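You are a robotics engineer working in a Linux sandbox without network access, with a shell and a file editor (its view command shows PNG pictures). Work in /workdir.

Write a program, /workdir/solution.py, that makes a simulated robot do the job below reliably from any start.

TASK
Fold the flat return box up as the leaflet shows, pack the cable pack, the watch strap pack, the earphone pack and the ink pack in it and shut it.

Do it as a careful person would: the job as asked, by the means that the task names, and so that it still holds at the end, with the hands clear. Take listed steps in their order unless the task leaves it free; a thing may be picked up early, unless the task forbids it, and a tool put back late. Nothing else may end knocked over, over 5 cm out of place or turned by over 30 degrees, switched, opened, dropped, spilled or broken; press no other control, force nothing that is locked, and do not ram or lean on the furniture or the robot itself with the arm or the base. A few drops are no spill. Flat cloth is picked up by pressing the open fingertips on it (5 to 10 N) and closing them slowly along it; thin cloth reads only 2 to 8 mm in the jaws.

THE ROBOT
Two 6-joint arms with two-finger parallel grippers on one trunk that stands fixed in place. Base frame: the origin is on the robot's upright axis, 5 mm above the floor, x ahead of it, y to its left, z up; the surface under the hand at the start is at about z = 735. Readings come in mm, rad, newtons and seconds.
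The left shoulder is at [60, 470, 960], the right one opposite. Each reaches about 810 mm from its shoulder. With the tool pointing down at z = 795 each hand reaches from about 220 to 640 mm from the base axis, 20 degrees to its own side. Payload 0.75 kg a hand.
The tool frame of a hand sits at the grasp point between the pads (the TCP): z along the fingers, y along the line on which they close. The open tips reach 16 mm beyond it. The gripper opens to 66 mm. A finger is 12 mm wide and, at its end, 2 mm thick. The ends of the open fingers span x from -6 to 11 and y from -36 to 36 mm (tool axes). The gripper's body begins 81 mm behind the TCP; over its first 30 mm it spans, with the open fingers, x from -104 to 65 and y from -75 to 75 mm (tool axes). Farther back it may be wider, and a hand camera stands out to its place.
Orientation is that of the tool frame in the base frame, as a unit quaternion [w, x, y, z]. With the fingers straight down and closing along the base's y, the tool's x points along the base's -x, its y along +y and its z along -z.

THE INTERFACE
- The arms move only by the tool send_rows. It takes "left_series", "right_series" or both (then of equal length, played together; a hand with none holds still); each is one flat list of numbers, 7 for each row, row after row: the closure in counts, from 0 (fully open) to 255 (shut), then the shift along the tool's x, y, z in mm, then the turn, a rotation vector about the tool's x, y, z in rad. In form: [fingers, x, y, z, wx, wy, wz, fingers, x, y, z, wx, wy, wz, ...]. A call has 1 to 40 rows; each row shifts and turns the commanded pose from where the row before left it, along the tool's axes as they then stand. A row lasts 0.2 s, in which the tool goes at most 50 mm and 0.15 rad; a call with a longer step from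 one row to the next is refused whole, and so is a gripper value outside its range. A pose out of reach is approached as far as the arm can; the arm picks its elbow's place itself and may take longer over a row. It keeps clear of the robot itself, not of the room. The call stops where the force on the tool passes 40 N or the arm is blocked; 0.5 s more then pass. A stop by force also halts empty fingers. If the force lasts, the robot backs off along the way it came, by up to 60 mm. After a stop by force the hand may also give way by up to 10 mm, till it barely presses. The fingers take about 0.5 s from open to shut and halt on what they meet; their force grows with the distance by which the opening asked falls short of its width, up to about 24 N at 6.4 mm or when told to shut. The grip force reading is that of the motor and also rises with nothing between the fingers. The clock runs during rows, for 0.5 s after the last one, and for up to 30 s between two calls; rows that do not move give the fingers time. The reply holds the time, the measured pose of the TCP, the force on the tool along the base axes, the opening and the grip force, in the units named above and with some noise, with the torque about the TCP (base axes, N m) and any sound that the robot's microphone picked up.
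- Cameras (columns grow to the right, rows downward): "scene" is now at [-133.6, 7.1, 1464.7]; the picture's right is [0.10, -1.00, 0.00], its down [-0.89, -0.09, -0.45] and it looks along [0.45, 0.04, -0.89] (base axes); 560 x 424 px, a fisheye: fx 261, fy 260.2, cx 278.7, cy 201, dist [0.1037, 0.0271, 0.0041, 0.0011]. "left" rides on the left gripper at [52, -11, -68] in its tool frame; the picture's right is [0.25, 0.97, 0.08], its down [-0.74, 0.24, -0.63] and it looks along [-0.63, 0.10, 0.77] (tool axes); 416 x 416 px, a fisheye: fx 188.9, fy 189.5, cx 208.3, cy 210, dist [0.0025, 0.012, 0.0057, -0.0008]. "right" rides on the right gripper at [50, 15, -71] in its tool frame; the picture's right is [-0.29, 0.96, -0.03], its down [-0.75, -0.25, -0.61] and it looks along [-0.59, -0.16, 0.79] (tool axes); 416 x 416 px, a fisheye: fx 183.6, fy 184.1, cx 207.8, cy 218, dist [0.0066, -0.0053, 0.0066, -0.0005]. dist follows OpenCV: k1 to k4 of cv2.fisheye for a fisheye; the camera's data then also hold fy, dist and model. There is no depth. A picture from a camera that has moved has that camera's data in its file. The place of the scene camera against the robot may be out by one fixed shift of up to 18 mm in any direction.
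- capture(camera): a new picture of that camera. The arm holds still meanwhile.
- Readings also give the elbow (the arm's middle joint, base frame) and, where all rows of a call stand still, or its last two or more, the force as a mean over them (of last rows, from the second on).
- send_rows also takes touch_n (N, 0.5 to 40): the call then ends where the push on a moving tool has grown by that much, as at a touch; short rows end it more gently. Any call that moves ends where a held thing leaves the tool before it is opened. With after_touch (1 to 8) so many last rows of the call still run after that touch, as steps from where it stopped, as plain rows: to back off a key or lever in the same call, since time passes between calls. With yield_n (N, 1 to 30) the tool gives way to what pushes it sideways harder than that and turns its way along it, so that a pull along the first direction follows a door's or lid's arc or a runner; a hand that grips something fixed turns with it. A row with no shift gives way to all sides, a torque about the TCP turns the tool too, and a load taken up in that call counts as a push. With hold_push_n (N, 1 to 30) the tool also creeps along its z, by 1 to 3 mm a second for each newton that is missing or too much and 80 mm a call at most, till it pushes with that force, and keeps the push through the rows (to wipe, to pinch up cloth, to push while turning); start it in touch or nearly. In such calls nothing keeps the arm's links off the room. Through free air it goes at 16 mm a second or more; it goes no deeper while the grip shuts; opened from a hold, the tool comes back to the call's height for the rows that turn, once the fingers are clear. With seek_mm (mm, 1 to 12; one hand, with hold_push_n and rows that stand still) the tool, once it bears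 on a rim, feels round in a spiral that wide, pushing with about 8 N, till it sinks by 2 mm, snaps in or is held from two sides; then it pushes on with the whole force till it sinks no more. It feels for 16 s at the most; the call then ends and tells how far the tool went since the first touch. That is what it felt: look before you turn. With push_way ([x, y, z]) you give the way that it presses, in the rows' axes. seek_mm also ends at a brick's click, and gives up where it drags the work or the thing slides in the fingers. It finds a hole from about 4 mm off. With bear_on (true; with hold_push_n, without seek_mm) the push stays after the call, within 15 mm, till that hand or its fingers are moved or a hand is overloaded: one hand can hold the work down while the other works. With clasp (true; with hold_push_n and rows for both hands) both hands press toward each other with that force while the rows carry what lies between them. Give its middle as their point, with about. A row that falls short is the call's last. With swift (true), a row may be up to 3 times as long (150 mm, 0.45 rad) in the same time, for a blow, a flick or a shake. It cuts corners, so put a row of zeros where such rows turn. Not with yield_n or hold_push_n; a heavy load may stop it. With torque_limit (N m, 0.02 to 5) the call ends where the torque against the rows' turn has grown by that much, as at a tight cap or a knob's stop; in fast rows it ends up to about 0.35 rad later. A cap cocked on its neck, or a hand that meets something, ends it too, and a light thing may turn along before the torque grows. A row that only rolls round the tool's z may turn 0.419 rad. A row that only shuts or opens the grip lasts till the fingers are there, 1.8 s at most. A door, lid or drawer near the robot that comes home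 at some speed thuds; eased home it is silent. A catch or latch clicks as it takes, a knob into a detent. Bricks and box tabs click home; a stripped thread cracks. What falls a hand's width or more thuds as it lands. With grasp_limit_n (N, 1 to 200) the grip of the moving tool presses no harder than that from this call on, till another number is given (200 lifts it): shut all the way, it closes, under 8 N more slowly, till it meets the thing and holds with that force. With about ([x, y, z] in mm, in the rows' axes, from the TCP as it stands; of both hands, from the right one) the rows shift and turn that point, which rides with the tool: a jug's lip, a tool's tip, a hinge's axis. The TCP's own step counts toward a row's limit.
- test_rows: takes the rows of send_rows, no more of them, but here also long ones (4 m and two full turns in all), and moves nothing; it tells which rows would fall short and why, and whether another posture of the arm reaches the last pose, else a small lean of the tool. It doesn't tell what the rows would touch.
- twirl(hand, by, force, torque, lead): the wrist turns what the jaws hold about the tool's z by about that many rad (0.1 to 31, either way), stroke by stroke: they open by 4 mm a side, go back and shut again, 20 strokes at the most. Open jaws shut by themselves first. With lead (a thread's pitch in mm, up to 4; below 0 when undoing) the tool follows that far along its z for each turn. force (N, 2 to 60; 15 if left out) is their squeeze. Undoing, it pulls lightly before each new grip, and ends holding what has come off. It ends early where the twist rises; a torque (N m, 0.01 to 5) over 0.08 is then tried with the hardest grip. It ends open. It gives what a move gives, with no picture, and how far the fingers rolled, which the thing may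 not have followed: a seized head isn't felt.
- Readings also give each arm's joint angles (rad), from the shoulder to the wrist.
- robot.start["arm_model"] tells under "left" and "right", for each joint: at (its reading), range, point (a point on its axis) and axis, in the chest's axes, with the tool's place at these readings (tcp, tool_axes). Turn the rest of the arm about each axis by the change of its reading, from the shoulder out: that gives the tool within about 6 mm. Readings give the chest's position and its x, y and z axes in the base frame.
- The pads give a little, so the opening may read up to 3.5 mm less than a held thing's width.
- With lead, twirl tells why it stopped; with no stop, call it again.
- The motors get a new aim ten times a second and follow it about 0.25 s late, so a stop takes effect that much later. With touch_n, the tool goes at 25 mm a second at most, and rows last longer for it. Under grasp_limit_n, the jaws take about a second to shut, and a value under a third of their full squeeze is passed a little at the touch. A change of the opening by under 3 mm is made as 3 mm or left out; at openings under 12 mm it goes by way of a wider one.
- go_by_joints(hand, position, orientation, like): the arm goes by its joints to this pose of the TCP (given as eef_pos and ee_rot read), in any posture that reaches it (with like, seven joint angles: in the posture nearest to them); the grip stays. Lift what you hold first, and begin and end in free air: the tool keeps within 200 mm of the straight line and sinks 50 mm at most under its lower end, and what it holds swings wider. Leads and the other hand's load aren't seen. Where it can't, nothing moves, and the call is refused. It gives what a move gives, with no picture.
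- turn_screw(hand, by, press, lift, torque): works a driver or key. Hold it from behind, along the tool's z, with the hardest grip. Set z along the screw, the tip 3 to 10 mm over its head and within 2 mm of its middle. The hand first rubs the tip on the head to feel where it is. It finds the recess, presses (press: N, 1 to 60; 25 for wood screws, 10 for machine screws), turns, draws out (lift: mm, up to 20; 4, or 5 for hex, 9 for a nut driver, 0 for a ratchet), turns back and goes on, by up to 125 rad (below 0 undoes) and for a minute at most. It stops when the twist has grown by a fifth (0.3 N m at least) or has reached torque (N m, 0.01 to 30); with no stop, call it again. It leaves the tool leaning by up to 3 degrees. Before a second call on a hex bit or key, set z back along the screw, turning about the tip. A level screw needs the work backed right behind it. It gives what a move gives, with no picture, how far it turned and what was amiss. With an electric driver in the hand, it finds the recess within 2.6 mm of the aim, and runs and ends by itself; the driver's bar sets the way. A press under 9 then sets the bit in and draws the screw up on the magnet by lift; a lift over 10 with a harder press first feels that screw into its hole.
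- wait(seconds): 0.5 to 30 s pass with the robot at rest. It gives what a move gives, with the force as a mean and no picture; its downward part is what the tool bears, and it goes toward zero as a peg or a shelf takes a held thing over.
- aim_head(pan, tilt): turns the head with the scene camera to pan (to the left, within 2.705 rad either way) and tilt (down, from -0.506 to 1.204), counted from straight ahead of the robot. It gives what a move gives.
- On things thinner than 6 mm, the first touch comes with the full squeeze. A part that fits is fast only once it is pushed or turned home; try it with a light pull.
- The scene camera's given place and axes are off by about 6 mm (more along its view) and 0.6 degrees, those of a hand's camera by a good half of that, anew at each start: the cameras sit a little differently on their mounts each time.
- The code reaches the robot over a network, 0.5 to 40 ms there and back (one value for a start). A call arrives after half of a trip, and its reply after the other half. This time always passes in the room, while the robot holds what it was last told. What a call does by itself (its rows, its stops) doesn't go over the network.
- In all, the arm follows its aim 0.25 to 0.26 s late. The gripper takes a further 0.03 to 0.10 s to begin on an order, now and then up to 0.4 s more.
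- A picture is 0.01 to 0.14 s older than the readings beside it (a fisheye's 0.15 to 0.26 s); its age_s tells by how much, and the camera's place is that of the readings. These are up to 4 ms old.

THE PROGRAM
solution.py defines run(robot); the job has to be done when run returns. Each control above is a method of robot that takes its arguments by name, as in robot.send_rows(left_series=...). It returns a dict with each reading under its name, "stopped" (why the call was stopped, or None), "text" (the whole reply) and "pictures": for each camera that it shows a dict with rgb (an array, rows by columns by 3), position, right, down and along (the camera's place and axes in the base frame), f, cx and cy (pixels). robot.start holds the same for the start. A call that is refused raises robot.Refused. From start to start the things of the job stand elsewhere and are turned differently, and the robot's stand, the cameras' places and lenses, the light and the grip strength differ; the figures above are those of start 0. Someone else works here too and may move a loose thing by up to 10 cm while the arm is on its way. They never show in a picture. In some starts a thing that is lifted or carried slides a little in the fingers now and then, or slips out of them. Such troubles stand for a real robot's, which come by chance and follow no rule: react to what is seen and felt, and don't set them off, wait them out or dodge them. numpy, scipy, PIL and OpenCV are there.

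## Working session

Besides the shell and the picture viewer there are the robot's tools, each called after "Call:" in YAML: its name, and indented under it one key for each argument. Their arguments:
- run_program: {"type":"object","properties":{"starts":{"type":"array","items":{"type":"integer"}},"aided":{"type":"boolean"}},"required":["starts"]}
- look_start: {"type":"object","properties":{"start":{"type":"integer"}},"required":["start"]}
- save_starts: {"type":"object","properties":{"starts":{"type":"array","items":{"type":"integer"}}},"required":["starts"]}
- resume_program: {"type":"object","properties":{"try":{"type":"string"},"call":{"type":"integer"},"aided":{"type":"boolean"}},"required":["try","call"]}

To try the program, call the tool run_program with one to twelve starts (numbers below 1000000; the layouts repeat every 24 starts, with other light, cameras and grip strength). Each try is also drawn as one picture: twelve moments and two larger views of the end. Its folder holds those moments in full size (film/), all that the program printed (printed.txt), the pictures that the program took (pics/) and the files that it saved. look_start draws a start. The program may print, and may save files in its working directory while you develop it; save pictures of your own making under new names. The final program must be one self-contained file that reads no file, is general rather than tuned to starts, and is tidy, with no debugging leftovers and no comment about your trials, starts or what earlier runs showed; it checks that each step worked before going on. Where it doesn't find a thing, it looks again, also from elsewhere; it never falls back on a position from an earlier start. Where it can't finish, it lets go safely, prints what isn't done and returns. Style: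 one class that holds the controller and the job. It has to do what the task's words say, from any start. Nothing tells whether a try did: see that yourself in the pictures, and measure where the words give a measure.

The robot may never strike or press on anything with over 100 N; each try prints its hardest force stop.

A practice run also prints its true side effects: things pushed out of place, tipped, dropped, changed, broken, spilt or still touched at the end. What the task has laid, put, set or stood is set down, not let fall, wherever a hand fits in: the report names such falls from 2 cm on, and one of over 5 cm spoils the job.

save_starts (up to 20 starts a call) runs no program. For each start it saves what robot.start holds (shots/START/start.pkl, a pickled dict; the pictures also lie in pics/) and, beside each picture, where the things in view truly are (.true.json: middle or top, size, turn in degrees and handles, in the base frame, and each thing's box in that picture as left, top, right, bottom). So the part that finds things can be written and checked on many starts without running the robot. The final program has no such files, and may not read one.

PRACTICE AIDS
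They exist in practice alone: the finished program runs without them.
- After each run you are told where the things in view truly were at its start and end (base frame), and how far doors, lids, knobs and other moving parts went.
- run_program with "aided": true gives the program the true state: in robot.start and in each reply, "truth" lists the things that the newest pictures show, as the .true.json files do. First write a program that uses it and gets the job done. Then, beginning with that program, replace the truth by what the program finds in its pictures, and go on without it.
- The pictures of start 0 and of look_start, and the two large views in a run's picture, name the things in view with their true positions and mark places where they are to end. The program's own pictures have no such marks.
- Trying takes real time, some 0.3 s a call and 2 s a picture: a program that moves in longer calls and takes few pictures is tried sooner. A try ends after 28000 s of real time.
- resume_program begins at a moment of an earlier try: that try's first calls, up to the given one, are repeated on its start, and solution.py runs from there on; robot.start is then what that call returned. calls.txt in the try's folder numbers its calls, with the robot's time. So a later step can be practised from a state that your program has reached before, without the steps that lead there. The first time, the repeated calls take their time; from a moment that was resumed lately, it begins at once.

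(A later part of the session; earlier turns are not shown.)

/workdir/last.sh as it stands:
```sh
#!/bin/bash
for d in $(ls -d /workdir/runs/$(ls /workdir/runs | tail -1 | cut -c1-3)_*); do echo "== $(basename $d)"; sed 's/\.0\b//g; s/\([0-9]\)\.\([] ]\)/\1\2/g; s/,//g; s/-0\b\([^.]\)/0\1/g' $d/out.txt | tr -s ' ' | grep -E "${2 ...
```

Call:
run_program:
  starts: [58,116,140,122,156,100,101,102,103,104,105,106]
  aided: true

```text
start 58: the program ran to its end; ended at 1259 s after 603 calls; force stops 0; side effects: none; picture: runs/147_start58/film.png
truly, at the start (base frame, mm): flat return box middle [336.0, -281.0, 734.0], turned -57.0 degrees; cable pack middle [353.0, 91.0, 745.0], turned 114.0 degrees; flat return box inside top [337.0, -280.0, 736.0], turned -57.0 degrees; watch strap pack middle [392.0, 7.0, 746.0], turned 148.0 degrees; earphone pack middle [290.0, 37.0, 746.0], turned -76.0 degrees; ink pack middle [322.0, -28.0, 746.0], turned -178.0 degrees; goods tray middle [339.0, 31.0, 739.0], turned -66.0 degrees; flat return box back wall middle [413.0, -231.0, 734.0], turned to -0.0 degrees (shut 90.0, open 0.0); flat return box left side middle [277.0, -189.0, 734.0], turned to 0.0 degrees (shut 90.0, open 0.0); flat return box front wall middle [258.0, -331.0, 734.0], turned to -0.0 degrees (shut 90.0, open 0.0); flat return box left back ear middle [353.0, -140.0, 734.0], turned to 0.0 degrees (shut 90.0, open 0.0); flat return box wall top middle [237.0, -345.0, 734.0], turned to -0.0 degrees (shut 90.0, open 0.0); flat return box right side middle [395.0, -373.0, 734.0], turned to 0.0 degrees (shut 90.0, open 0.0); flat return box left front ear middle [197.0, -240.0, 734.0], turned to -0.0 degrees (shut 90.0, open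 0.0); flat return box right back ear middle [471.0, -323.0, 734.0], turned to 0.0 degrees (shut 90.0, open 0.0); flat return box inner wall middle [215.0, -358.0, 734.0], turned to 0.0 degrees (shut 90.0, open 0.0)
truly, at the end (base frame, mm): flat return box middle [429.0, -293.0, 734.0], turned -122.0 degrees; cable pack middle [473.0, -278.0, 744.0], turned 150.0 degrees; earphone pack middle [429.0, -345.0, 745.0], turned -33.0 degrees; ink pack middle [431.0, -243.0, 746.0], turned -30.0 degrees; flat return box right lid wing middle [389.0, -361.0, 768.0], turned to 100.7 degrees (shut 90.0, open 0.0); flat return box right side middle [382.0, -366.0, 757.0], turned to 89.5 degrees (shut 90.0, open 0.0); flat return box right back ear middle [452.0, -380.0, 757.0], turned to 89.3 degrees (shut 90.0, open 0.0); flat return box lid middle [435.0, -297.0, 785.0], turned to 88.2 degrees (shut 90.0, open 0.0); flat return box wall top middle [373.0, -258.0, 780.0], turned to 82.2 degrees (shut 90.0, open 0.0); flat return box lid flap middle [380.0, -262.0, 772.0], turned to 90.0 degrees (shut 90.0, open 0.0); flat return box back wall middle [488.0, -331.0, 757.0], turned to 86.8 degrees (shut 90.0, open 0.0); flat return box inner wall middle [376.0, -260.0, 758.0], turned to 96.8 degrees (shut 90.0, open 0.0); flat return box front wall middle [370.0, -256.0, 757.0], turned to 89.4 degrees (shut 90.0, open 0.0); flat return box left back ear middle [517.0, -276.0, 757.0], turned to 89.3 degrees (shut 90.0, open 0.0); goods tray middle [341.0, 33.0, 739.0], turned -66.0 degrees; flat return box left lid wing middle [474.0, -227.0, 768.0], turned to 95.5 degrees (shut 90.0, open 0.0)
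truly, parts that move: flat return box back wall turns from 90 (shut) to 0 (open) degrees: -0 at the start, -1.1 to 90.6 on the way, 86.8 at the end; flat return box left side turns from 90 (shut) to 0 (open) degrees: 0 at the start, 0 to 147 on the way, 89.1 at the end; flat return box front wall turns from 90 (shut) to 0 (open) degrees: -0 at the start, -0.3 to 90.6 on the way, 89.4 at the end; flat return box left back ear turns from 90 (shut) to 0 (open) degrees: 0 at the start, -29.5 to 152.2 on the way, 89.3 at the end; flat return box wall top turns from 90 (shut) to 0 (open) degrees: -0 at the start, -3 to 85.5 on the way, 82.2 at the end; flat return box right side turns from 90 (shut) to 0 (open) degrees: 0 at the start, 0 to 145 on the way, 89.5 at the end; flat return box left front ear turns from 90 (shut) to 0 (open) degrees: -0 at the start, -29.5 to 152.9 on the way, 89.6 at the end; flat return box right back ear turns from 90 (shut) to 0 (open) degrees: 0 at the start, -20.3 to 152.4 on the way, 89.3 at the end

start 116: the program ran to its end; ended at 1347 s after 626 calls; force stops 0; side effects: none; picture: runs/147_start116/film.png
truly, at the start (base frame, mm): flat return box middle [358.0, -400.0, 732.0], turned -163.0 degrees; cable pack middle [387.0, 53.0, 743.0], turned -94.0 degrees; flat return box inside top [359.0, -402.0, 734.0], turned -163.0 degrees; watch strap pack middle [454.0, 55.0, 743.0], turned 179.0 degrees; earphone pack middle [350.0, -51.0, 744.0], turned 62.0 degrees; ink pack middle [420.0, -100.0, 743.0], turned 18.0 degrees; flat return box front wall middle [332.0, -312.0, 732.0], turned to -0.0 degrees (shut 90.0, open 0.0); flat return box right front ear middle [227.0, -342.0, 732.0], turned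 to -0.0 degrees (shut 90.0, open 0.0); flat return box right side middle [254.0, -432.0, 732.0], turned to 0.0 degrees (shut 90.0, open 0.0); flat return box wall top middle [324.0, -288.0, 732.0], turned to -0.0 degrees (shut 90.0, open 0.0); flat return box inner wall middle [317.0, -263.0, 732.0], turned to 0.0 degrees (shut 90.0, open 0.0); flat return box back wall middle [385.0, -488.0, 732.0], turned to -0.0 degrees (shut 90.0, open 0.0); flat return box right back ear middle [281.0, -519.0, 732.0], turned to 0.0 degrees (shut 90.0, open 0.0); flat return box left front ear middle [435.0, -278.0, 732.0], turned to -0.0 degrees (shut 90.0, open 0.0); flat return box left side middle [463.0, -369.0, 732.0], turned to 0.0 degrees (shut 90.0, open 0.0); flat return box left back ear middle [489.0, -456.0, 732.0], turned to 0.0 degrees (shut 90.0, open 0.0)
truly, at the end (base frame, mm): flat return box middle [431.0, -293.0, 732.0], turned -122.0 degrees; cable pack middle [473.0, -276.0, 743.0], turned -31.0 degrees; flat return box inside top [432.0, -294.0, 734.0], turned -122.0 degrees; ink pack middle [431.0, -235.0, 743.0], turned 150.0 degrees; flat return box right lid wing middle [391.0, -363.0, 761.0], turned to 94.2 degrees (shut 90.0, open 0.0); flat return box right side middle [385.0, -366.0, 755.0], turned to 89.6 degrees (shut 90.0, open 0.0); flat return box lid middle [437.0, -297.0, 778.0], turned to 92.1 degrees (shut 90.0, open 0.0); flat return box wall top middle [375.0, -258.0, 777.0], turned to 90.7 degrees (shut 90.0, open 0.0); flat return box back wall middle [490.0, -330.0, 755.0], turned to 87.1 degrees (shut 90.0, open 0.0); flat return box lid flap middle [382.0, -262.0, 761.0], turned to 87.3 degrees (shut 90.0, open 0.0); flat return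 box inner wall middle [378.0, -260.0, 755.0], turned to 88.4 degrees (shut 90.0, open 0.0); flat return box front wall middle [372.0, -256.0, 755.0], turned to 89.3 degrees (shut 90.0, open 0.0); flat return box left back ear middle [519.0, -276.0, 755.0], turned to 89.4 degrees (shut 90.0, open 0.0); flat return box left lid wing middle [478.0, -226.0, 761.0], turned to 92.7 degrees (shut 90.0, open 0.0); flat return box left side middle [477.0, -219.0, 755.0], turned to 89.6 degrees (shut 90.0, open 0.0); goods tray middle [399.0, -11.0, 737.0], turned -13.0 degrees
truly, parts that move: flat return box front wall turns from 90 (shut) to 0 (open) degrees: -0 at the start, -0.1 to 90.7 on the way, 89.3 at the end; flat return box right front ear turns from 90 (shut) to 0 (open) degrees: -0 at the start, -37.6 to 153.5 on the way, 89.6 at the end; flat return box right side turns from 90 (shut) to 0 (open) degrees: 0 at the start, 0 to 148.8 on the way, 89.6 at the end; flat return box wall top turns from 90 (shut) to 0 (open) degrees: -0 at the start, -2.3 to 92.8 on the way, 90.7 at the end; flat return box inner wall turns from 90 (shut) to 0 (open) degrees: 0 at the start, -0.1 to 128.1 on the way, 88.4 at the end; flat return box back wall turns from 90 (shut) to 0 (open) degrees: -0 at the start, -1.3 to 90.6 on the way, 87.1 at the end; flat return box right back ear turns from 90 (shut) to 0 (open) degrees: 0 at the start, -37.6 to 152.4 on the way, 89.4 at the end; flat return box left front ear turns from 90 (shut) to 0 (open) degrees: -0 at the start, -29.5 to 152.9 on the way, 89.6 at the end

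start 140: the program ran to its end; ended at 1247 s after 582 calls; force stops 0; side effects: none; picture: runs/147_start140/film.png
truly, at the start (base frame, mm): flat return box middle [358.0, -400.0, 732.0], turned -163.0 degrees; cable pack middle [387.0, 53.0, 743.0], turned -94.0 degrees; flat return box inside top [359.0, -402.0, 734.0], turned -163.0 degrees; watch strap pack middle [454.0, 55.0, 743.0], turned 179.0 degrees; earphone pack middle [350.0, -51.0, 744.0], turned 62.0 degrees; ink pack middle [420.0, -100.0, 743.0], turned 18.0 degrees; goods tray middle [396.0, -20.0, 737.0], turned -14.0 degrees; flat return box right front ear middle [227.0, -342.0, 732.0], turned to -0.0 degrees (shut 90.0, open 0.0); flat return box front wall middle [332.0, -312.0, 732.0], turned to -0.0 degrees (shut 90.0, open 0.0); flat return box right side middle [254.0, -432.0, 732.0], turned to 0.0 degrees (shut 90.0, open 0.0); flat return box wall top middle [324.0, -288.0, 732.0], turned to -0.0 degrees (shut 90.0, open 0.0); flat return box inner wall middle [317.0, -263.0, 732.0], turned to 0.0 degrees (shut 90.0, open 0.0); flat return box right back ear middle [281.0, -519.0, 732.0], turned to 0.0 degrees (shut 90.0, open 0.0); flat return box back wall middle [385.0, -488.0, 732.0], turned to -0.0 degrees (shut 90.0, open 0.0); flat return box left front ear middle [435.0, -278.0, 732.0], turned to -0.0 degrees (shut 90.0, open 0.0); flat return box left side middle [463.0, -369.0, 732.0], turned to 0.0 degrees (shut 90.0, open 0.0)
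truly, at the end (base frame, mm): flat return box middle [428.0, -296.0, 732.0], turned -122.0 degrees; cable pack middle [469.0, -284.0, 743.0], turned -31.0 degrees; flat return box inside top [430.0, -297.0, 734.0], turned -122.0 degrees; earphone pack middle [425.0, -348.0, 743.0], turned 146.0 degrees; ink pack middle [427.0, -245.0, 743.0], turned 150.0 degrees; flat return box right lid wing middle [388.0, -367.0, 763.0], turned to 92.8 degrees (shut 90.0, open 0.0); flat return box right side middle [382.0, -369.0, 755.0], turned to 90.1 degrees (shut 90.0, open 0.0); flat return box right back ear middle [452.0, -383.0, 755.0], turned to 89.4 degrees (shut 90.0, open 0.0); flat return box lid middle [434.0, -300.0, 779.0], turned to 91.0 degrees (shut 90.0, open 0.0); flat return box wall top middle [372.0, -261.0, 777.0], turned to 88.9 degrees (shut 90.0, open 0.0); flat return box back wall middle [488.0, -334.0, 755.0], turned to 87.0 degrees (shut 90.0, open 0.0); flat return box lid flap middle [380.0, -266.0, 763.0], turned to 88.2 degrees (shut 90.0, open 0.0); flat return box inner wall middle [376.0, -263.0, 755.0], turned to 90.2 degrees (shut 90.0, open 0.0); flat return box front wall middle [370.0, -259.0, 755.0], turned to 89.3 degrees (shut 90.0, open 0.0); flat return box left back ear middle [517.0, -280.0, 754.0], turned to 89.4 degrees (shut 90.0, open 0.0); flat return box left lid wing middle [475.0, -231.0, 763.0], turned to 95.7 degrees (shut 90.0, open 0.0)
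truly, parts that move: flat return box right front ear turns from 90 (shut) to 0 (open) degrees: -0 at the start, -24.1 to 152.7 on the way, 89.6 at the end; flat return box front wall turns from 90 (shut) to 0 (open) degrees: -0 at the start, -0.1 to 90.7 on the way, 89.3 at the end; flat return box right side turns from 90 (shut) to 0 (open) degrees: 0 at the start, 0 to 146.5 on the way, 90.1 at the end; flat return box wall top turns from 90 (shut) to 0 (open) degrees: -0 at the start, -1.6 to 91 on the way, 88.9 at the end; flat return box inner wall turns from 90 (shut) to 0 (open) degrees: 0 at the start, -0.1 to 127.9 on the way, 90.2 at the end; flat return box right back ear turns from 90 (shut) to 0 (open) degrees: 0 at the start, -24.5 to 152.2 on the way, 89.4 at the end; flat return box back wall turns from 90 (shut) to 0 (open) degrees: -0 at the start, -1.7 to 90.6 on the way, 87 at the end; flat return box left front ear turns from 90 (shut) to 0 (open) degrees: -0 at the start, -29.3 to 153 on the way, 89.6 at the end

start 122: the program ran to its end; ended at 1205 s after 567 calls; force stops 0; side effects: none; picture: runs/147_start122/film.png
truly, at the start (base frame, mm): flat return box middle [451.0, -268.0, 745.0], turned -133.0 degrees; cable pack middle [393.0, -22.0, 756.0], turned -171.0 degrees; flat return box inside top [452.0, -269.0, 747.0], turned -133.0 degrees; watch strap pack middle [329.0, 12.0, 756.0], turned 2.0 degrees; earphone pack middle [486.0, 44.0, 758.0], turned 75.0 degrees; ink pack middle [422.0, 102.0, 757.0], turned 129.0 degrees; flat return box right back ear middle [445.0, -410.0, 745.0], turned to 0.0 degrees (shut 90.0, open 0.0); flat return box right side middle [377.0, -349.0, 745.0], turned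 to 0.0 degrees (shut 90.0, open 0.0); flat return box back wall middle [519.0, -330.0, 745.0], turned to -0.0 degrees (shut 90.0, open 0.0); flat return box right lid wing middle [518.0, -463.0, 745.0], turned to 0.0 degrees (shut 90.0, open 0.0); flat return box lid middle [582.0, -389.0, 745.0], turned to 0.0 degrees (shut 90.0, open 0.0); flat return box right front ear middle [308.0, -285.0, 745.0], turned to -0.0 degrees (shut 90.0, open 0.0); flat return box front wall middle [383.0, -206.0, 745.0], turned to -0.0 degrees (shut 90.0, open 0.0); goods tray middle [404.0, 31.0, 750.0], turned 125.0 degrees; flat return box left back ear middle [592.0, -250.0, 745.0], turned to 0.0 degrees (shut 90.0, open 0.0); flat return box lid flap middle [643.0, -444.0, 745.0], turned to 0.0 degrees (shut 90.0, open 0.0)
truly, at the end (base frame, mm): flat return box middle [430.0, -308.0, 745.0], turned -122.0 degrees; flat return box inside top [431.0, -309.0, 747.0], turned -122.0 degrees; ink pack middle [431.0, -252.0, 756.0], turned 149.0 degrees; flat return box right lid wing middle [389.0, -377.0, 779.0], turned to 96.1 degrees (shut 90.0, open 0.0); flat return box right side middle [383.0, -381.0, 768.0], turned to 89.5 degrees (shut 90.0, open 0.0); flat return box lid middle [436.0, -312.0, 795.0], turned to 89.0 degrees (shut 90.0, open 0.0); flat return box wall top middle [374.0, -272.0, 791.0], turned to 89.2 degrees (shut 90.0, open 0.0); flat return box lid flap middle [381.0, -277.0, 782.0], turned to 89.5 degrees (shut 90.0, open 0.0); flat return box inner wall middle [377.0, -274.0, 768.0], turned to 89.9 degrees (shut 90.0, open 0.0); flat return box front wall middle [371.0, -270.0, 768.0], turned to 89.3 degrees (shut 90.0, open 0.0); flat return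 box left side middle [476.0, -235.0, 768.0], turned to 89.5 degrees (shut 90.0, open 0.0); goods tray middle [406.0, 33.0, 750.0], turned 126.0 degrees; red t-shirt middle [664.0, 283.0, 781.0], its own corners (two of the hem, then the upper outer ends) [[596.0, 290.0, 750.0], [657.0, 284.0, 750.0], [697.0, 193.0, 750.0], [607.0, 346.0, 749.0]], the middle of its top edge [766.0, 259.0, 750.0], 19% lying open; returns basket middle [672.0, 275.0, 778.0], turned -90.0 degrees
truly, parts that move: flat return box right back ear turns from 90 (shut) to 0 (open) degrees: 0 at the start, -27.8 to 152.8 on the way, 89.3 at the end; flat return box right side turns from 90 (shut) to 0 (open) degrees: 0 at the start, 0 to 146 on the way, 89.5 at the end; flat return box back wall turns from 90 (shut) to 0 (open) degrees: -0 at the start, -0.8 to 90.6 on the way, 86.8 at the end; flat return box right lid wing turns from 90 (shut) to 0 (open) degrees: 0 at the start, -0.7 to 172 on the way, 96.1 at the end; flat return box lid turns from 90 (shut) to 0 (open) degrees: 0 at the start, -1.9 to 92.9 on the way, 89 at the end; flat return box right front ear turns from 90 (shut) to 0 (open) degrees: -0 at the start, -27.8 to 152.6 on the way, 89.6 at the end; flat return box front wall turns from 90 (shut) to 0 (open) degrees: -0 at the start, -0.3 to 90.7 on the way, 89.3 at the end; flat return box left back ear turns from 90 (shut) to 0 (open) degrees: 0 at the start, -27.9 to 153 on the way, 89.3 at the end

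start 156: the program ran to its end; ended at 1178 s after 546 calls; force stops 0; side effects: none; picture: runs/147_start156/film.png
truly, at the start (base frame, mm): flat return box middle [344.0, -212.0, 739.0], turned 178.0 degrees; cable pack middle [387.0, 178.0, 751.0], turned 19.0 degrees; flat return box inside top [344.0, -214.0, 740.0], turned 178.0 degrees; watch strap pack middle [409.0, 99.0, 750.0], turned 111.0 degrees; earphone pack middle [281.0, 157.0, 752.0], turned 93.0 degrees; ink pack middle [289.0, 90.0, 750.0], turned 150.0 degrees; goods tray middle [335.0, 132.0, 743.0], turned -81.0 degrees; flat return box front wall middle [348.0, -121.0, 739.0], turned to -0.0 degrees (shut 90.0, open 0.0); flat return box left side middle [453.0, -216.0, 739.0], turned to 0.0 degrees (shut 90.0, open 0.0); flat return box wall top middle [349.0, -95.0, 739.0], turned to -0.0 degrees (shut 90.0, open 0.0); flat return box left front ear middle [457.0, -122.0, 739.0], turned to -0.0 degrees (shut 90.0, open 0.0); flat return box inner wall middle [349.0, -69.0, 739.0], turned to 0.0 degrees (shut 90.0, open 0.0); flat return box back wall middle [341.0, -304.0, 739.0], turned to -0.0 degrees (shut 90.0, open 0.0); flat return box right side middle [235.0, -209.0, 739.0], turned to 0.0 degrees (shut 90.0, open 0.0); flat return box left back ear middle [450.0, -307.0, 739.0], turned to 0.0 degrees (shut 90.0, open 0.0); flat return box right front ear middle [239.0, -114.0, 739.0], turned to -0.0 degrees (shut 90.0, open 0.0)
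truly, at the end (base frame, mm): flat return box middle [426.0, -311.0, 739.0], turned -123.0 degrees; cable pack middle [470.0, -297.0, 750.0], turned 146.0 degrees; flat return box inside top [428.0, -312.0, 740.0], turned -123.0 degrees; earphone pack middle [424.0, -365.0, 751.0], turned 145.0 degrees; ink pack middle [430.0, -257.0, 749.0], turned -31.0 degrees; flat return box right lid wing middle [385.0, -380.0, 768.0], turned to 95.5 degrees (shut 90.0, open 0.0); flat return box right side middle [378.0, -383.0, 762.0], turned to 89.5 degrees (shut 90.0, open 0.0); flat return box right back ear middle [447.0, -398.0, 762.0], turned to 89.3 degrees (shut 90.0, open 0.0); flat return box lid middle [432.0, -315.0, 785.0], turned to 91.7 degrees (shut 90.0, open 0.0); goods tray middle [330.0, 139.0, 743.0], turned -81.0 degrees; flat return box wall top middle [371.0, -274.0, 784.0], turned to 90.2 degrees (shut 90.0, open 0.0); flat return box lid flap middle [378.0, -279.0, 768.0], turned to 87.6 degrees (shut 90.0, open 0.0); flat return box back wall middle [485.0, -349.0, 762.0], turned to 87.1 degrees (shut 90.0, open 0.0); flat return box inner wall middle [374.0, -276.0, 762.0], turned to 88.9 degrees (shut 90.0, open 0.0); flat return box front wall middle [368.0, -272.0, 762.0], turned to 89.3 degrees (shut 90.0, open 0.0); flat return box left side middle [474.0, -238.0, 762.0], turned to 89.5 degrees (shut 90.0, open 0.0)
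truly, parts that move: flat return box front wall turns from 90 (shut) to 0 (open) degrees: -0 at the start, -0.2 to 90.6 on the way, 89.3 at the end; flat return box left side turns from 90 (shut) to 0 (open) degrees: 0 at the start, 0 to 145 on the way, 89.5 at the end; flat return box wall top turns from 90 (shut) to 0 (open) degrees: -0 at the start, -2.8 to 92.4 on the way, 90.2 at the end; flat return box left front ear turns from 90 (shut) to 0 (open) degrees: -0 at the start, -25 to 152.7 on the way, 89.6 at the end; flat return box inner wall turns from 90 (shut) to 0 (open) degrees: 0 at the start, 0 to 127.4 on the way, 88.9 at the end; flat return box back wall turns from 90 (shut) to 0 (open) degrees: -0 at the start, -0.7 to 90.6 on the way, 87.1 at the end; flat return box right side turns from 90 (shut) to 0 (open) degrees: 0 at the start, 0 to 146.2 on the way, 89.5 at the end; flat return box left back ear turns from 90 (shut) to 0 (open) degrees: 0 at the start, -25 to 154 on the way, 89.3 at the end

start 100: the program ran to its end; ended at 1230 s after 607 calls; force stops 0; side effects: none; picture: runs/147_start100/film.png
truly, at the start (base frame, mm): flat return box middle [315.0, -120.0, 736.0], turned -89.0 degrees; cable pack middle [302.0, 94.0, 747.0], turned -144.0 degrees; flat return box inside top [317.0, -120.0, 737.0], turned -89.0 degrees; watch strap pack middle [304.0, 173.0, 747.0], turned -143.0 degrees; earphone pack middle [401.0, 97.0, 748.0], turned 105.0 degrees; ink pack middle [412.0, 186.0, 748.0], turned 105.0 degrees; goods tray middle [359.0, 134.0, 740.0], turned 91.0 degrees; flat return box back wall middle [407.0, -118.0, 736.0], turned to -0.0 degrees (shut 90.0, open 0.0); flat return box left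 side middle [314.0, -11.0, 736.0], turned to 0.0 degrees (shut 90.0, open 0.0); flat return box front wall middle [223.0, -121.0, 736.0], turned to -0.0 degrees (shut 90.0, open 0.0); flat return box left back ear middle [405.0, -10.0, 736.0], turned to 0.0 degrees (shut 90.0, open 0.0); flat return box right side middle [317.0, -229.0, 736.0], turned to 0.0 degrees (shut 90.0, open 0.0); flat return box wall top middle [198.0, -122.0, 736.0], turned to -0.0 degrees (shut 90.0, open 0.0); flat return box left front ear middle [219.0, -12.0, 736.0], turned to -0.0 degrees (shut 90.0, open 0.0); flat return box right back ear middle [408.0, -227.0, 736.0], turned to 0.0 degrees (shut 90.0, open 0.0); flat return box lid middle [493.0, -117.0, 736.0], turned to 0.0 degrees (shut 90.0, open 0.0)
truly, at the end (base frame, mm): flat return box middle [428.0, -289.0, 736.0], turned -122.0 degrees; flat return box inside top [429.0, -290.0, 737.0], turned -122.0 degrees; ink pack middle [429.0, -243.0, 747.0], turned 151.0 degrees; flat return box right lid wing middle [387.0, -360.0, 771.0], turned to 93.6 degrees (shut 90.0, open 0.0); flat return box right side middle [381.0, -363.0, 759.0], turned to 89.4 degrees (shut 90.0, open 0.0); flat return box lid middle [434.0, -294.0, 787.0], turned to 87.6 degrees (shut 90.0, open 0.0); goods tray middle [359.0, 134.0, 740.0], turned 91.0 degrees; flat return box wall top middle [372.0, -254.0, 781.0], turned to 86.3 degrees (shut 90.0, open 0.0); flat return box lid flap middle [379.0, -259.0, 775.0], turned to 90.3 degrees (shut 90.0, open 0.0); flat return box inner wall middle [375.0, -256.0, 759.0], turned to 92.8 degrees (shut 90.0, open 0.0); flat return box front wall middle [369.0, -252.0, 759.0], turned to 89.4 degrees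 (shut 90.0, open 0.0); red t-shirt middle [546.0, 411.0, 771.0], its own corners (two of the hem, then the upper outer ends) [[478.0, 413.0, 740.0], [540.0, 411.0, 740.0], [586.0, 323.0, 740.0], [485.0, 469.0, 739.0]], the middle of its top edge [650.0, 394.0, 740.0], 19% lying open; flat return box left side middle [474.0, -216.0, 759.0], turned to 89.4 degrees (shut 90.0, open 0.0); returns basket middle [555.0, 403.0, 766.0], turned -86.0 degrees
truly, parts that move: flat return box back wall turns from 90 (shut) to 0 (open) degrees: -0 at the start, -1.2 to 90.6 on the way, 86.7 at the end; flat return box left side turns from 90 (shut) to 0 (open) degrees: 0 at the start, 0 to 145.4 on the way, 89.4 at the end; flat return box front wall turns from 90 (shut) to 0 (open) degrees: -0 at the start, -0.1 to 90.7 on the way, 89.4 at the end; flat return box left back ear turns from 90 (shut) to 0 (open) degrees: 0 at the start, -21.5 to 152.8 on the way, 89.3 at the end; flat return box right side turns from 90 (shut) to 0 (open) degrees: 0 at the start, 0 to 146.6 on the way, 89.4 at the end; flat return box wall top turns from 90 (shut) to 0 (open) degrees: -0 at the start, -0.5 to 87.8 on the way, 86.3 at the end; flat return box left front ear turns from 90 (shut) to 0 (open) degrees: -0 at the start, -21.2 to 153.8 on the way, 89.6 at the end; flat return box right back ear turns from 90 (shut) to 0 (open) degrees: 0 at the start, -27.9 to 90.1 on the way, 89.3 at the end

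start 101: the program ran to its end; ended at 1271 s after 614 calls; force stops 0; side effects: none; picture: runs/147_start101/film.png
truly, at the start (base frame, mm): flat return box middle [483.0, -253.0, 734.0], turned 172.0 degrees; cable pack middle [495.0, 126.0, 745.0], turned 125.0 degrees; flat return box inside top [483.0, -255.0, 736.0], turned 172.0 degrees; watch strap pack middle [526.0, 53.0, 745.0], turned 179.0 degrees; earphone pack middle [380.0, 94.0, 746.0], turned 46.0 degrees; ink pack middle [424.0, 44.0, 746.0], turned 153.0 degrees; flat return box right side middle [375.0, -237.0, 734.0], turned to 0.0 degrees (shut 90.0, open 0.0); flat return box right back ear middle [363.0, -328.0, 734.0], turned to 0.0 degrees (shut 90.0, open 0.0); flat return box back wall middle [470.0, -344.0, 734.0], turned to -0.0 degrees (shut 90.0, open 0.0); flat return box right front ear middle [389.0, -144.0, 734.0], turned to -0.0 degrees (shut 90.0, open 0.0); flat return box front wall middle [497.0, -162.0, 734.0], turned to -0.0 degrees (shut 90.0, open 0.0); flat return box wall top middle [501.0, -137.0, 734.0], turned to -0.0 degrees (shut 90.0, open 0.0); flat return box right lid wing middle [359.0, -418.0, 734.0], turned to 0.0 degrees (shut 90.0, open 0.0); flat return box lid middle [458.0, -430.0, 734.0], turned to 0.0 degrees (shut 90.0, open 0.0); flat return box left side middle [592.0, -269.0, 734.0], turned to 0.0 degrees (shut 90.0, open 0.0); flat return box inner wall middle [504.0, -112.0, 734.0], turned to 0.0 degrees (shut 90.0, open 0.0)
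truly, at the end (base frame, mm): flat return box middle [431.0, -295.0, 734.0], turned -123.0 degrees; cable pack middle [479.0, -281.0, 744.0], turned 147.0 degrees; flat return box inside top [433.0, -296.0, 736.0], turned -123.0 degrees; earphone pack middle [426.0, -348.0, 745.0], turned 142.0 degrees; ink pack middle [431.0, -235.0, 745.0], turned -29.0 degrees; flat return box right lid wing middle [391.0, -363.0, 767.0], turned to 100.4 degrees (shut 90.0, open 0.0); flat return box right side middle [384.0, -368.0, 757.0], turned to 89.4 degrees (shut 90.0, open 0.0); flat return box right back ear middle [453.0, -383.0, 757.0], turned to 89.3 degrees (shut 90.0, open 0.0); flat return box lid middle [437.0, -299.0, 783.0], turned to 89.6 degrees (shut 90.0, open 0.0); flat return box wall top middle [376.0, -259.0, 779.0], turned to 86.8 degrees (shut 90.0, open 0.0); flat return box lid flap middle [383.0, -264.0, 769.0], turned to 89.1 degrees (shut 90.0, open 0.0); flat return box back wall middle [490.0, -334.0, 757.0], turned to 86.9 degrees (shut 90.0, open 0.0); flat return box inner wall middle [379.0, -261.0, 757.0], turned to 92.3 degrees (shut 90.0, open 0.0); flat return box front wall middle [373.0, -257.0, 757.0], turned to 89.3 degrees (shut 90.0, open 0.0); goods tray middle [449.0, 82.0, 739.0], turned -76.0 degrees; flat return box left back ear middle [520.0, -280.0, 757.0], turned to 89.5 degrees (shut 90.0, open 0.0)
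truly, parts that move: flat return box right side turns from 90 (shut) to 0 (open) degrees: 0 at the start, 0 to 146.6 on the way, 89.4 at the end; flat return box right back ear turns from 90 (shut) to 0 (open) degrees: 0 at the start, -27.9 to 152.8 on the way, 89.3 at the end; flat return box back wall turns from 90 (shut) to 0 (open) degrees: -0 at the start, -0.9 to 90.6 on the way, 86.9 at the end; flat return box right front ear turns from 90 (shut) to 0 (open) degrees: -0 at the start, -27.9 to 152.3 on the way, 89.6 at the end; flat return box front wall turns from 90 (shut) to 0 (open) degrees: -0 at the start, -0.1 to 90.7 on the way, 89.3 at the end; flat return box wall top turns from 90 (shut) to 0 (open) degrees: -0 at the start, -3 to 89.1 on the way, 86.8 at the end; flat return box right lid wing turns from 90 (shut) to 0 (open) degrees: 0 at the start, 0 to 172 on the way, 100.4 at the end; flat return box lid turns from 90 (shut) to 0 (open) degrees: 0 at the start, -1.6 to 92.7 on the way, 89.6 at the end

start 102: the program ran to its end; ended at 1251 s after 607 calls; force stops 0; side effects: none; picture: runs/147_start102/film.png
truly, at the start (base frame, mm): flat return box middle [459.0, -269.0, 747.0], turned -112.0 degrees; cable pack middle [463.0, 124.0, 758.0], turned 50.0 degrees; flat return box inside top [461.0, -270.0, 748.0], turned -112.0 degrees; watch strap pack middle [453.0, 68.0, 758.0], turned -122.0 degrees; earphone pack middle [364.0, 31.0, 759.0], turned 94.0 degrees; ink pack middle [367.0, 121.0, 759.0], turned -22.0 degrees; flat return box front wall middle [374.0, -236.0, 747.0], turned to -0.0 degrees (shut 90.0, open 0.0); flat return box wall top middle [350.0, -226.0, 747.0], turned to -0.0 degrees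 (shut 90.0, open 0.0); flat return box inner wall middle [326.0, -217.0, 747.0], turned to 0.0 degrees (shut 90.0, open 0.0); flat return box left front ear middle [412.0, -133.0, 747.0], turned to -0.0 degrees (shut 90.0, open 0.0); flat return box left side middle [499.0, -168.0, 747.0], turned to 0.0 degrees (shut 90.0, open 0.0); goods tray middle [408.0, 93.0, 752.0], turned -82.0 degrees; flat return box right front ear middle [331.0, -336.0, 747.0], turned to -0.0 degrees (shut 90.0, open 0.0); flat return box right side middle [419.0, -371.0, 747.0], turned to 0.0 degrees (shut 90.0, open 0.0); flat return box back wall middle [545.0, -303.0, 747.0], turned to -0.0 degrees (shut 90.0, open 0.0); flat return box left back ear middle [584.0, -202.0, 747.0], turned to 0.0 degrees (shut 90.0, open 0.0)
truly, at the end (base frame, mm): flat return box middle [420.0, -310.0, 747.0], turned -123.0 degrees; cable pack middle [468.0, -292.0, 757.0], turned 149.0 degrees; flat return box inside top [421.0, -311.0, 748.0], turned -123.0 degrees; watch strap pack middle [388.0, -328.0, 766.0], turned 148.0 degrees; ink pack middle [423.0, -258.0, 758.0], turned 150.0 degrees; flat return box right lid wing middle [378.0, -379.0, 781.0], turned to 94.2 degrees (shut 90.0, open 0.0); flat return box right side middle [372.0, -382.0, 770.0], turned to 89.3 degrees (shut 90.0, open 0.0); flat return box right back ear middle [441.0, -397.0, 770.0], turned to 89.3 degrees (shut 90.0, open 0.0); flat return box lid middle [426.0, -314.0, 797.0], turned to 88.5 degrees (shut 90.0, open 0.0); flat return box wall top middle [364.0, -274.0, 792.0], turned to 88.1 degrees (shut 90.0, open 0.0); flat return box lid flap middle [371.0, -278.0, 784.0], turned to 89.8 degrees (shut 90.0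, open 0.0); flat return box back wall middle [478.0, -348.0, 770.0], turned to 86.8 degrees (shut 90.0, open 0.0); flat return box inner wall middle [367.0, -276.0, 770.0], turned to 91.0 degrees (shut 90.0, open 0.0); flat return box front wall middle [361.0, -272.0, 770.0], turned to 89.3 degrees (shut 90.0, open 0.0); goods tray middle [407.0, 92.0, 752.0], turned -82.0 degrees; flat return box left back ear middle [508.0, -294.0, 770.0], turned to 89.3 degrees (shut 90.0, open 0.0)
truly, parts that move: flat return box front wall turns from 90 (shut) to 0 (open) degrees: -0 at the start, -0.1 to 90.6 on the way, 89.3 at the end; flat return box wall top turns from 90 (shut) to 0 (open) degrees: -0 at the start, -1.3 to 90.7 on the way, 88.1 at the end; flat return box inner wall turns from 90 (shut) to 0 (open) degrees: 0 at the start, -0.1 to 128.1 on the way, 91 at the end; flat return box left front ear turns from 90 (shut) to 0 (open) degrees: -0 at the start, -27.9 to 152.4 on the way, 89.6 at the end; flat return box left side turns from 90 (shut) to 0 (open) degrees: 0 at the start, 0 to 146.5 on the way, 89.3 at the end; flat return box right front ear turns from 90 (shut) to 0 (open) degrees: -0 at the start, -27.8 to 153.2 on the way, 89.6 at the end; flat return box right side turns from 90 (shut) to 0 (open) degrees: 0 at the start, 0 to 148.3 on the way, 89.3 at the end; flat return box back wall turns from 90 (shut) to 0 (open) degrees: -0 at the start, -1.1 to 90.6 on the way, 86.8 at the end

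start 103: the program ran to its end; ended at 1236 s after 601 calls; force stops 0; side effects: none; picture: runs/147_start103/film.png
truly, at the start (base frame, mm): flat return box middle [479.0, -287.0, 745.0], turned 165.0 degrees; cable pack middle [437.0, 9.0, 757.0], turned -157.0 degrees; flat return box inside top [479.0, -289.0, 747.0], turned 165.0 degrees; watch strap pack middle [438.0, 94.0, 757.0], turned -55.0 degrees; earphone pack middle [544.0, 22.0, 758.0], turned 133.0 degrees; ink pack middle [533.0, 102.0, 758.0], turned 10.0 degrees; goods tray middle [484.0, 44.0, 750.0], turned 95.0 degrees; flat return box right front ear middle [398.0, -168.0, 745.0], turned to -0.0 degrees (shut 90.0, open 0.0); flat return box right side middle [374.0, -259.0, 745.0], turned to 0.0 degrees (shut 90.0, open 0.0); flat return box front wall middle [502.0, -198.0, 745.0], turned to -0.0 degrees (shut 90.0, open 0.0); flat return box wall top middle [509.0, -173.0, 745.0], turned to -0.0 degrees (shut 90.0, open 0.0); flat return box inner wall middle [515.0, -148.0, 745.0], turned to 0.0 degrees (shut 90.0, open 0.0); flat return box right back ear middle [351.0, -348.0, 745.0], turned to 0.0 degrees (shut 90.0, open 0.0); flat return box back wall middle [456.0, -376.0, 745.0], turned to -0.0 degrees (shut 90.0, open 0.0); flat return box right lid wing middle [338.0, -437.0, 745.0], turned to 0.0 degrees (shut 90.0, open 0.0); flat return box left front ear middle [609.0, -223.0, 745.0], turned to -0.0 degrees (shut 90.0, open 0.0)
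truly, at the end (base frame, mm): flat return box middle [426.0, -281.0, 745.0], turned -123.0 degrees; cable pack middle [465.0, -260.0, 756.0], turned -31.0 degrees; flat return box inside top [427.0, -282.0, 747.0], turned -123.0 degrees; watch strap pack middle [375.0, -279.0, 756.0], turned -35.0 degrees; earphone pack middle [412.0, -335.0, 757.0], turned 143.0 degrees; ink pack middle [423.0, -230.0, 757.0], turned 151.0 degrees; flat return box right lid wing middle [469.0, -404.0, 842.0], turned to 95.6 degrees (shut 90.0, open 0.0); flat return box lid flap middle [524.0, -344.0, 908.0], turned to 68.8 degrees (shut 90.0, open 0.0); flat return box right side middle [379.0, -353.0, 768.0], turned to 90.2 degrees (shut 90.0, open 0.0); flat return box right back ear middle [449.0, -368.0, 768.0], turned to 87.9 degrees (shut 90.0, open 0.0); flat return box lid middle [525.0, -345.0, 836.0], turned to 38.8 degrees (shut 90.0, open 0.0); flat return box wall top middle [370.0, -245.0, 790.0], turned to 87.8 degrees (shut 90.0, open 0.0); flat return box back wall middle [499.0, -328.0, 759.0], turned to 38.6 degrees (shut 90.0, open 0.0); flat return box inner wall middle [374.0, -247.0, 768.0], turned to 91.3 degrees (shut 90.0, open 0.0); flat return box front wall middle [367.0, -243.0, 768.0], turned to 89.4 degrees (shut 90.0, open 0.0); flat return box left lid wing middle [556.0, -267.0, 842.0], turned to 91.2 degrees (shut 90.0, open 0.0)
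truly, parts that move: flat return box right front ear turns from 90 (shut) to 0 (open) degrees: -0 at the start, -31.5 to 154.5 on the way, 89.6 at the end; flat return box right side turns from 90 (shut) to 0 (open) degrees: 0 at the start, 0 to 147.4 on the way, 90.2 at the end; flat return box front wall turns from 90 (shut) to 0 (open) degrees: -0 at the start, -0.2 to 90.7 on the way, 89.4 at the end; flat return box wall top turns from 90 (shut) to 0 (open) degrees: -0 at the start, -2.7 to 89.3 on the way, 87.8 at the end; flat return box inner wall turns from 90 (shut) to 0 (open) degrees: 0 at the start, -0.2 to 130 on the way, 91.3 at the end; flat return box right back ear turns from 90 (shut) to 0 (open) degrees: 0 at the start, -31.4 to 151.5 on the way, 87.9 at the end; flat return box back wall turns from 90 (shut) to 0 (open) degrees: -0 at the start, -0.8 to 90.6 on the way, 38.6 at the end; flat return box right lid wing turns from 90 (shut) to 0 (open) degrees: 0 at the start, 0 to 172 on the way, 95.6 at the end

start 104: the program ran to its end; ended at 1274 s after 620 calls; force stops 0; side effects: none; picture: runs/147_start104/film.png
truly, at the start (base frame, mm): flat return box middle [325.0, -179.0, 733.0], turned -75.0 degrees; cable pack middle [336.0, 156.0, 745.0], turned -7.0 degrees; flat return box inside top [326.0, -178.0, 735.0], turned -75.0 degrees; watch strap pack middle [358.0, 96.0, 744.0], turned -84.0 degrees; earphone pack middle [456.0, 136.0, 746.0], turned -121.0 degrees; ink pack middle [392.0, 200.0, 746.0], turned -54.0 degrees; goods tray middle [383.0, 143.0, 738.0], turned 118.0 degrees; flat return box left side middle [296.0, -73.0, 733.0], turned to 0.0 degrees (shut 90.0, open 0.0); flat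 return box left back ear middle [384.0, -50.0, 733.0], turned to 0.0 degrees (shut 90.0, open 0.0); flat return box back wall middle [413.0, -155.0, 733.0], turned to -0.0 degrees (shut 90.0, open 0.0); flat return box front wall middle [236.0, -203.0, 733.0], turned to -0.0 degrees (shut 90.0, open 0.0); flat return box left front ear middle [205.0, -98.0, 733.0], turned to -0.0 degrees (shut 90.0, open 0.0); flat return box wall top middle [211.0, -209.0, 733.0], turned to -0.0 degrees (shut 90.0, open 0.0); flat return box left lid wing middle [473.0, -36.0, 733.0], turned to 0.0 degrees (shut 90.0, open 0.0); flat return box lid middle [497.0, -132.0, 733.0], turned to -0.0 degrees (shut 90.0, open 0.0); flat return box right side middle [353.0, -284.0, 733.0], turned to 0.0 degrees (shut 90.0, open 0.0)
truly, at the end (base frame, mm): flat return box middle [438.0, -299.0, 733.0], turned -123.0 degrees; flat return box inside top [440.0, -300.0, 735.0], turned -123.0 degrees; ink pack middle [438.0, -247.0, 745.0], turned -29.0 degrees; flat return box right lid wing middle [399.0, -368.0, 765.0], turned to 100.8 degrees (shut 90.0, open 0.0); flat return box right side middle [391.0, -372.0, 756.0], turned to 89.7 degrees (shut 90.0, open 0.0); flat return box lid middle [444.0, -303.0, 781.0], turned to 90.0 degrees (shut 90.0, open 0.0); goods tray middle [379.0, 143.0, 738.0], turned 116.0 degrees; flat return box wall top middle [383.0, -263.0, 779.0], turned to 83.9 degrees (shut 90.0, open 0.0); flat return box lid flap middle [390.0, -268.0, 767.0], turned to 88.9 degrees (shut 90.0, open 0.0); flat return box inner wall middle [386.0, -265.0, 757.0], turned to 95.2 degrees (shut 90.0, open 0.0); flat return box front wall middle [380.0, -262.0, 756.0],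 turned to 89.4 degrees (shut 90.0, open 0.0); flat return box left side middle [485.0, -226.0, 756.0], turned to 89.3 degrees (shut 90.0, open 0.0); red t-shirt middle [593.0, 399.0, 768.0], its own corners (two of the hem, then the upper outer ends) [[525.0, 401.0, 737.0], [586.0, 399.0, 737.0], [633.0, 312.0, 737.0], [531.0, 457.0, 736.0]], the middle of its top edge [696.0, 383.0, 737.0], 19% lying open; returns basket middle [602.0, 392.0, 762.0], turned -86.0 degrees
truly, parts that move: flat return box left side turns from 90 (shut) to 0 (open) degrees: 0 at the start, 0 to 146.7 on the way, 89.3 at the end; flat return box left back ear turns from 90 (shut) to 0 (open) degrees: 0 at the start, -25.2 to 153.7 on the way, 89.3 at the end; flat return box back wall turns from 90 (shut) to 0 (open) degrees: -0 at the start, -1 to 90.6 on the way, 87 at the end; flat return box front wall turns from 90 (shut) to 0 (open) degrees: -0 at the start, -0.1 to 90.7 on the way, 89.4 at the end; flat return box left front ear turns from 90 (shut) to 0 (open) degrees: -0 at the start, -24.7 to 151.8 on the way, 89.6 at the end; flat return box wall top turns from 90 (shut) to 0 (open) degrees: -0 at the start, -2.8 to 88.2 on the way, 83.9 at the end; flat return box left lid wing turns from 90 (shut) to 0 (open) degrees: 0 at the start, 0 to 166.8 on the way, 93.1 at the end; flat return box lid turns from 90 (shut) to 0 (open) degrees: -0 at the start, -0.6 to 92.8 on the way, 90 at the end

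start 105: the program ran to its end; ended at 1189 s after 574 calls; force stops 0; side effects: none; picture: runs/147_start105/film.png
truly, at the start (base frame, mm): flat return box middle [369.0, -105.0, 738.0], turned -104.0 degrees; cable pack middle [306.0, 94.0, 749.0], turned -79.0 degrees; flat return box inside top [371.0, -106.0, 739.0], turned -104.0 degrees; watch strap pack middle [308.0, 174.0, 749.0], turned 147.0 degrees; earphone pack middle [417.0, 98.0, 750.0], turned -119.0 degrees; ink pack middle [388.0, 170.0, 750.0], turned 52.0 degrees; goods tray middle [352.0, 139.0, 742.0], turned 89.0 degrees; red t-shirt middle [595.0, 387.0, 773.0], its own corners (two of the hem, then the upper outer ends) [[528.0, 391.0, 742.0], [589.0, 386.0, 742.0], [632.0, 298.0, 743.0], [537.0, 447.0, 741.0]], the middle of its top edge [698.0, 366.0, 742.0], 19% lying open; returns basket middle [604.0, 379.0, 768.0], turned -88.0 degrees; flat return box front wall middle [280.0, -83.0, 738.0], turned to -0.0 degrees (shut 90.0, open 0.0); flat return box wall top middle [255.0, -77.0, 738.0], turned to -0.0 degrees (shut 90.0, open 0.0); flat return box inner wall middle [230.0, -71.0, 738.0], turned to 0.0 degrees (shut 90.0, open 0.0); flat return box right front ear middle [252.0, -189.0, 738.0], turned to -0.0 degrees (shut 90.0, open 0.0); flat return box left front ear middle [304.0, 23.0, 738.0], turned to -0.0 degrees (shut 90.0, open 0.0); flat return box right side middle [343.0, -211.0, 738.0], turned to 0.0 degrees (shut 90.0, open 0.0); flat return box left side middle [396.0, 1.0, 738.0], turned to 0.0 degrees (shut 90.0, open 0.0)
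truly, at the end (base frame, mm): flat return box middle [432.0, -308.0, 738.0], turned -123.0 degrees; cable pack middle [479.0, -294.0, 749.0], turned -31.0 degrees; ink pack middle [434.0, -257.0, 750.0], turned 149.0 degrees; flat return box right lid wing middle [391.0, -377.0, 771.0], turned to 95.6 degrees (shut 90.0, open 0.0); flat return box right side middle [385.0, -381.0, 760.0], turned to 89.3 degrees (shut 90.0, open 0.0); flat return box lid middle [438.0, -312.0, 787.0], turned to 89.2 degrees (shut 90.0, open 0.0); flat return box wall top middle [376.0, -272.0, 783.0], turned to 87.1 degrees (shut 90.0, open 0.0); goods tray middle [352.0, 139.0, 742.0], turned 89.0 degrees; flat return box lid flap middle [383.0, -277.0, 773.0], turned to 89.4 degrees (shut 90.0, open 0.0); flat return box inner wall middle [379.0, -274.0, 761.0], turned to 92.0 degrees (shut 90.0, open 0.0); flat return box front wall middle [373.0, -270.0, 760.0], turned to 89.3 degrees (shut 90.0, open 0.0); flat return box left back ear middle [520.0, -292.0, 761.0], turned to 89.3 degrees (shut 90.0, open 0.0); flat return box left side middle [479.0, -235.0, 760.0], turned to 89.3 degrees (shut 90.0, open 0.0); red t-shirt middle [595.0, 387.0, 773.0], its own corners (two of the hem, then the upper outer ends) [[528.0, 391.0, 742.0], [589.0, 386.0, 742.0], [632.0, 298.0, 743.0], [537.0, 447.0, 741.0]], the middle of its top edge [698.0, 366.0, 742.0], 19% lying open; returns basket middle [604.0, 379.0, 768.0], turned -88.0 degrees
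truly, parts that move: flat return box front wall turns from 90 (shut) to 0 (open) degrees: -0 at the start, -0.1 to 90.6 on the way, 89.3 at the end; flat return box wall top turns from 90 (shut) to 0 (open) degrees: -0 at the start, -2.5 to 88.6 on the way, 87.1 at the end; flat return box inner wall turns from 90 (shut) to 0 (open) degrees: 0 at the start, -0.1 to 126.9 on the way, 92 at the end; flat return box right front ear turns from 90 (shut) to 0 (open) degrees: -0 at the start, -27.9 to 153.9 on the way, 89.6 at the end; flat return box left front ear turns from 90 (shut) to 0 (open) degrees: -0 at the start, -24 to 152.4 on the way, 89.6 at the end; flat return box right side turns from 90 (shut) to 0 (open) degrees: 0 at the start, 0 to 146.6 on the way, 89.3 at the end; flat return box left side turns from 90 (shut) to 0 (open) degrees: 0 at the start, 0 to 144.6 on the way, 89.3 at the end; flat return box right back ear turns from 90 (shut) to 0 (open) degrees: 0 at the start, -27.9 to 151.2 on the way, 89.3 at the end

start 106: the program ran to its end; ended at 1288 s after 609 calls; force stops 0; side effects: none; picture: runs/147_start106/film.png
truly, at the start (base frame, mm): flat return box middle [336.0, -281.0, 734.0], turned -57.0 degrees; cable pack middle [353.0, 91.0, 745.0], turned 114.0 degrees; flat return box inside top [337.0, -280.0, 736.0], turned -57.0 degrees; watch strap pack middle [392.0, 7.0, 746.0], turned 148.0 degrees; earphone pack middle [290.0, 37.0, 746.0], turned -76.0 degrees; ink pack middle [322.0, -28.0, 746.0], turned -178.0 degrees; flat return box right side middle [395.0, -373.0, 734.0], turned to 0.0 degrees (shut 90.0, open 0.0); flat return box right front ear middle [315.0, -424.0, 734.0], turned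 to -0.0 degrees (shut 90.0, open 0.0); flat return box right back ear middle [471.0, -323.0, 734.0], turned to 0.0 degrees (shut 90.0, open 0.0); goods tray middle [339.0, 31.0, 739.0], turned -66.0 degrees; flat return box front wall middle [258.0, -331.0, 734.0], turned to -0.0 degrees (shut 90.0, open 0.0); flat return box back wall middle [413.0, -231.0, 734.0], turned to -0.0 degrees (shut 90.0, open 0.0); flat return box wall top middle [237.0, -345.0, 734.0], turned to -0.0 degrees (shut 90.0, open 0.0); flat return box inner wall middle [215.0, -359.0, 734.0], turned to 0.0 degrees (shut 90.0, open 0.0); flat return box right lid wing middle [541.0, -266.0, 734.0], turned to 0.0 degrees (shut 90.0, open 0.0); flat return box left side middle [277.0, -189.0, 734.0], turned to 0.0 degrees (shut 90.0, open 0.0)
truly, at the end (base frame, mm): flat return box middle [428.0, -303.0, 734.0], turned -122.0 degrees; cable pack middle [475.0, -282.0, 744.0], turned 150.0 degrees; flat return box inside top [429.0, -304.0, 736.0], turned -122.0 degrees; earphone pack middle [427.0, -356.0, 745.0], turned -32.0 degrees; ink pack middle [432.0, -253.0, 746.0], turned -30.0 degrees; flat return box right lid wing middle [389.0, -373.0, 766.0], turned to 95.2 degrees (shut 90.0, open 0.0); flat return box right side middle [382.0, -376.0, 757.0], turned to 90.9 degrees (shut 90.0, open 0.0); flat return box right back ear middle [452.0, -389.0, 756.0], turned to 89.4 degrees (shut 90.0, open 0.0); flat return box lid middle [434.0, -307.0, 782.0], turned to 90.2 degrees (shut 90.0, open 0.0); flat return box wall top middle [372.0, -268.0, 779.0], turned to 86.6 degrees (shut 90.0, open 0.0); flat return box lid flap middle [379.0, -272.0, 767.0], turned to 88.8 degrees (shut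 90.0, open 0.0); flat return box back wall middle [488.0, -340.0, 757.0], turned to 87.0 degrees (shut 90.0, open 0.0); flat return box inner wall middle [375.0, -270.0, 757.0], turned to 92.5 degrees (shut 90.0, open 0.0); flat return box front wall middle [369.0, -266.0, 757.0], turned to 89.4 degrees (shut 90.0, open 0.0); flat return box left back ear middle [516.0, -286.0, 757.0], turned to 89.3 degrees (shut 90.0, open 0.0); flat return box left lid wing middle [474.0, -236.0, 766.0], turned to 92.2 degrees (shut 90.0, open 0.0)
truly, parts that move: flat return box right side turns from 90 (shut) to 0 (open) degrees: 0 at the start, 0 to 145.9 on the way, 90.9 at the end; flat return box right front ear turns from 90 (shut) to 0 (open) degrees: -0 at the start, -22.3 to 153.3 on the way, 89.6 at the end; flat return box right back ear turns from 90 (shut) to 0 (open) degrees: 0 at the start, -22.7 to 154.1 on the way, 89.4 at the end; flat return box front wall turns from 90 (shut) to 0 (open) degrees: -0 at the start, -0.2 to 90.6 on the way, 89.4 at the end; flat return box back wall turns from 90 (shut) to 0 (open) degrees: -0 at the start, -1 to 90.6 on the way, 87 at the end; flat return box wall top turns from 90 (shut) to 0 (open) degrees: -0 at the start, -3.5 to 88.5 on the way, 86.6 at the end; flat return box inner wall turns from 90 (shut) to 0 (open) degrees: 0 at the start, 0 to 128.3 on the way, 92.5 at the end; flat return box right lid wing turns from 90 (shut) to 0 (open) degrees: 0 at the start, 0 to 172 on the way, 95.2 at the end
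```

```bash
cd /workdir && ./last.sh 14 'finish|FAIL|BAD|>> [0-9]+ send stopped.*(force|block)|: [a-z]|TIGHT' | grep -v 'LEFT$\|click click\|TIGHT None' | cut -c1-150
```

```text
== 147_start100
earphone pack: a finger is blocked
MARK 607 finish 1230
== 147_start101
earphone pack: a finger is blocked
earphone pack: a finger is blocked
MARK 614 finish 1271
== 147_start102
cable pack: it slipped from the fingers
watch strap pack: it slipped from the fingers
ink pack: it slipped from the fingers
MARK 607 finish 1251
== 147_start103
earphone pack: a finger is blocked
 BAD 576 survey 68/67
 BAD 578 survey 153/207
 BAD 580 survey 53/65
FAIL 601 RuntimeError('the lid has come open') [('steps' 77) ('finish' 1523) ('require' 255)]
== 147_start104
cable pack: it isn't in the fingers
watch strap pack: it slipped from the fingers
earphone pack: it slipped from the fingers
MARK 620 finish 1274
== 147_start105
MARK 574 finish 1188
== 147_start106
inner wall: it slipped from the fingers
 BAD 291 survey 50/52
MARK 609 finish 1287
== 147_start116
MARK 626 finish 1347
== 147_start122
MARK 567 finish 1205
== 147_start140
MARK 582 finish 1247
== 147_start156
MARK 546 finish 1178
== 147_start58
right side: it slipped from the fingers
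MARK 603 finish 1259
```

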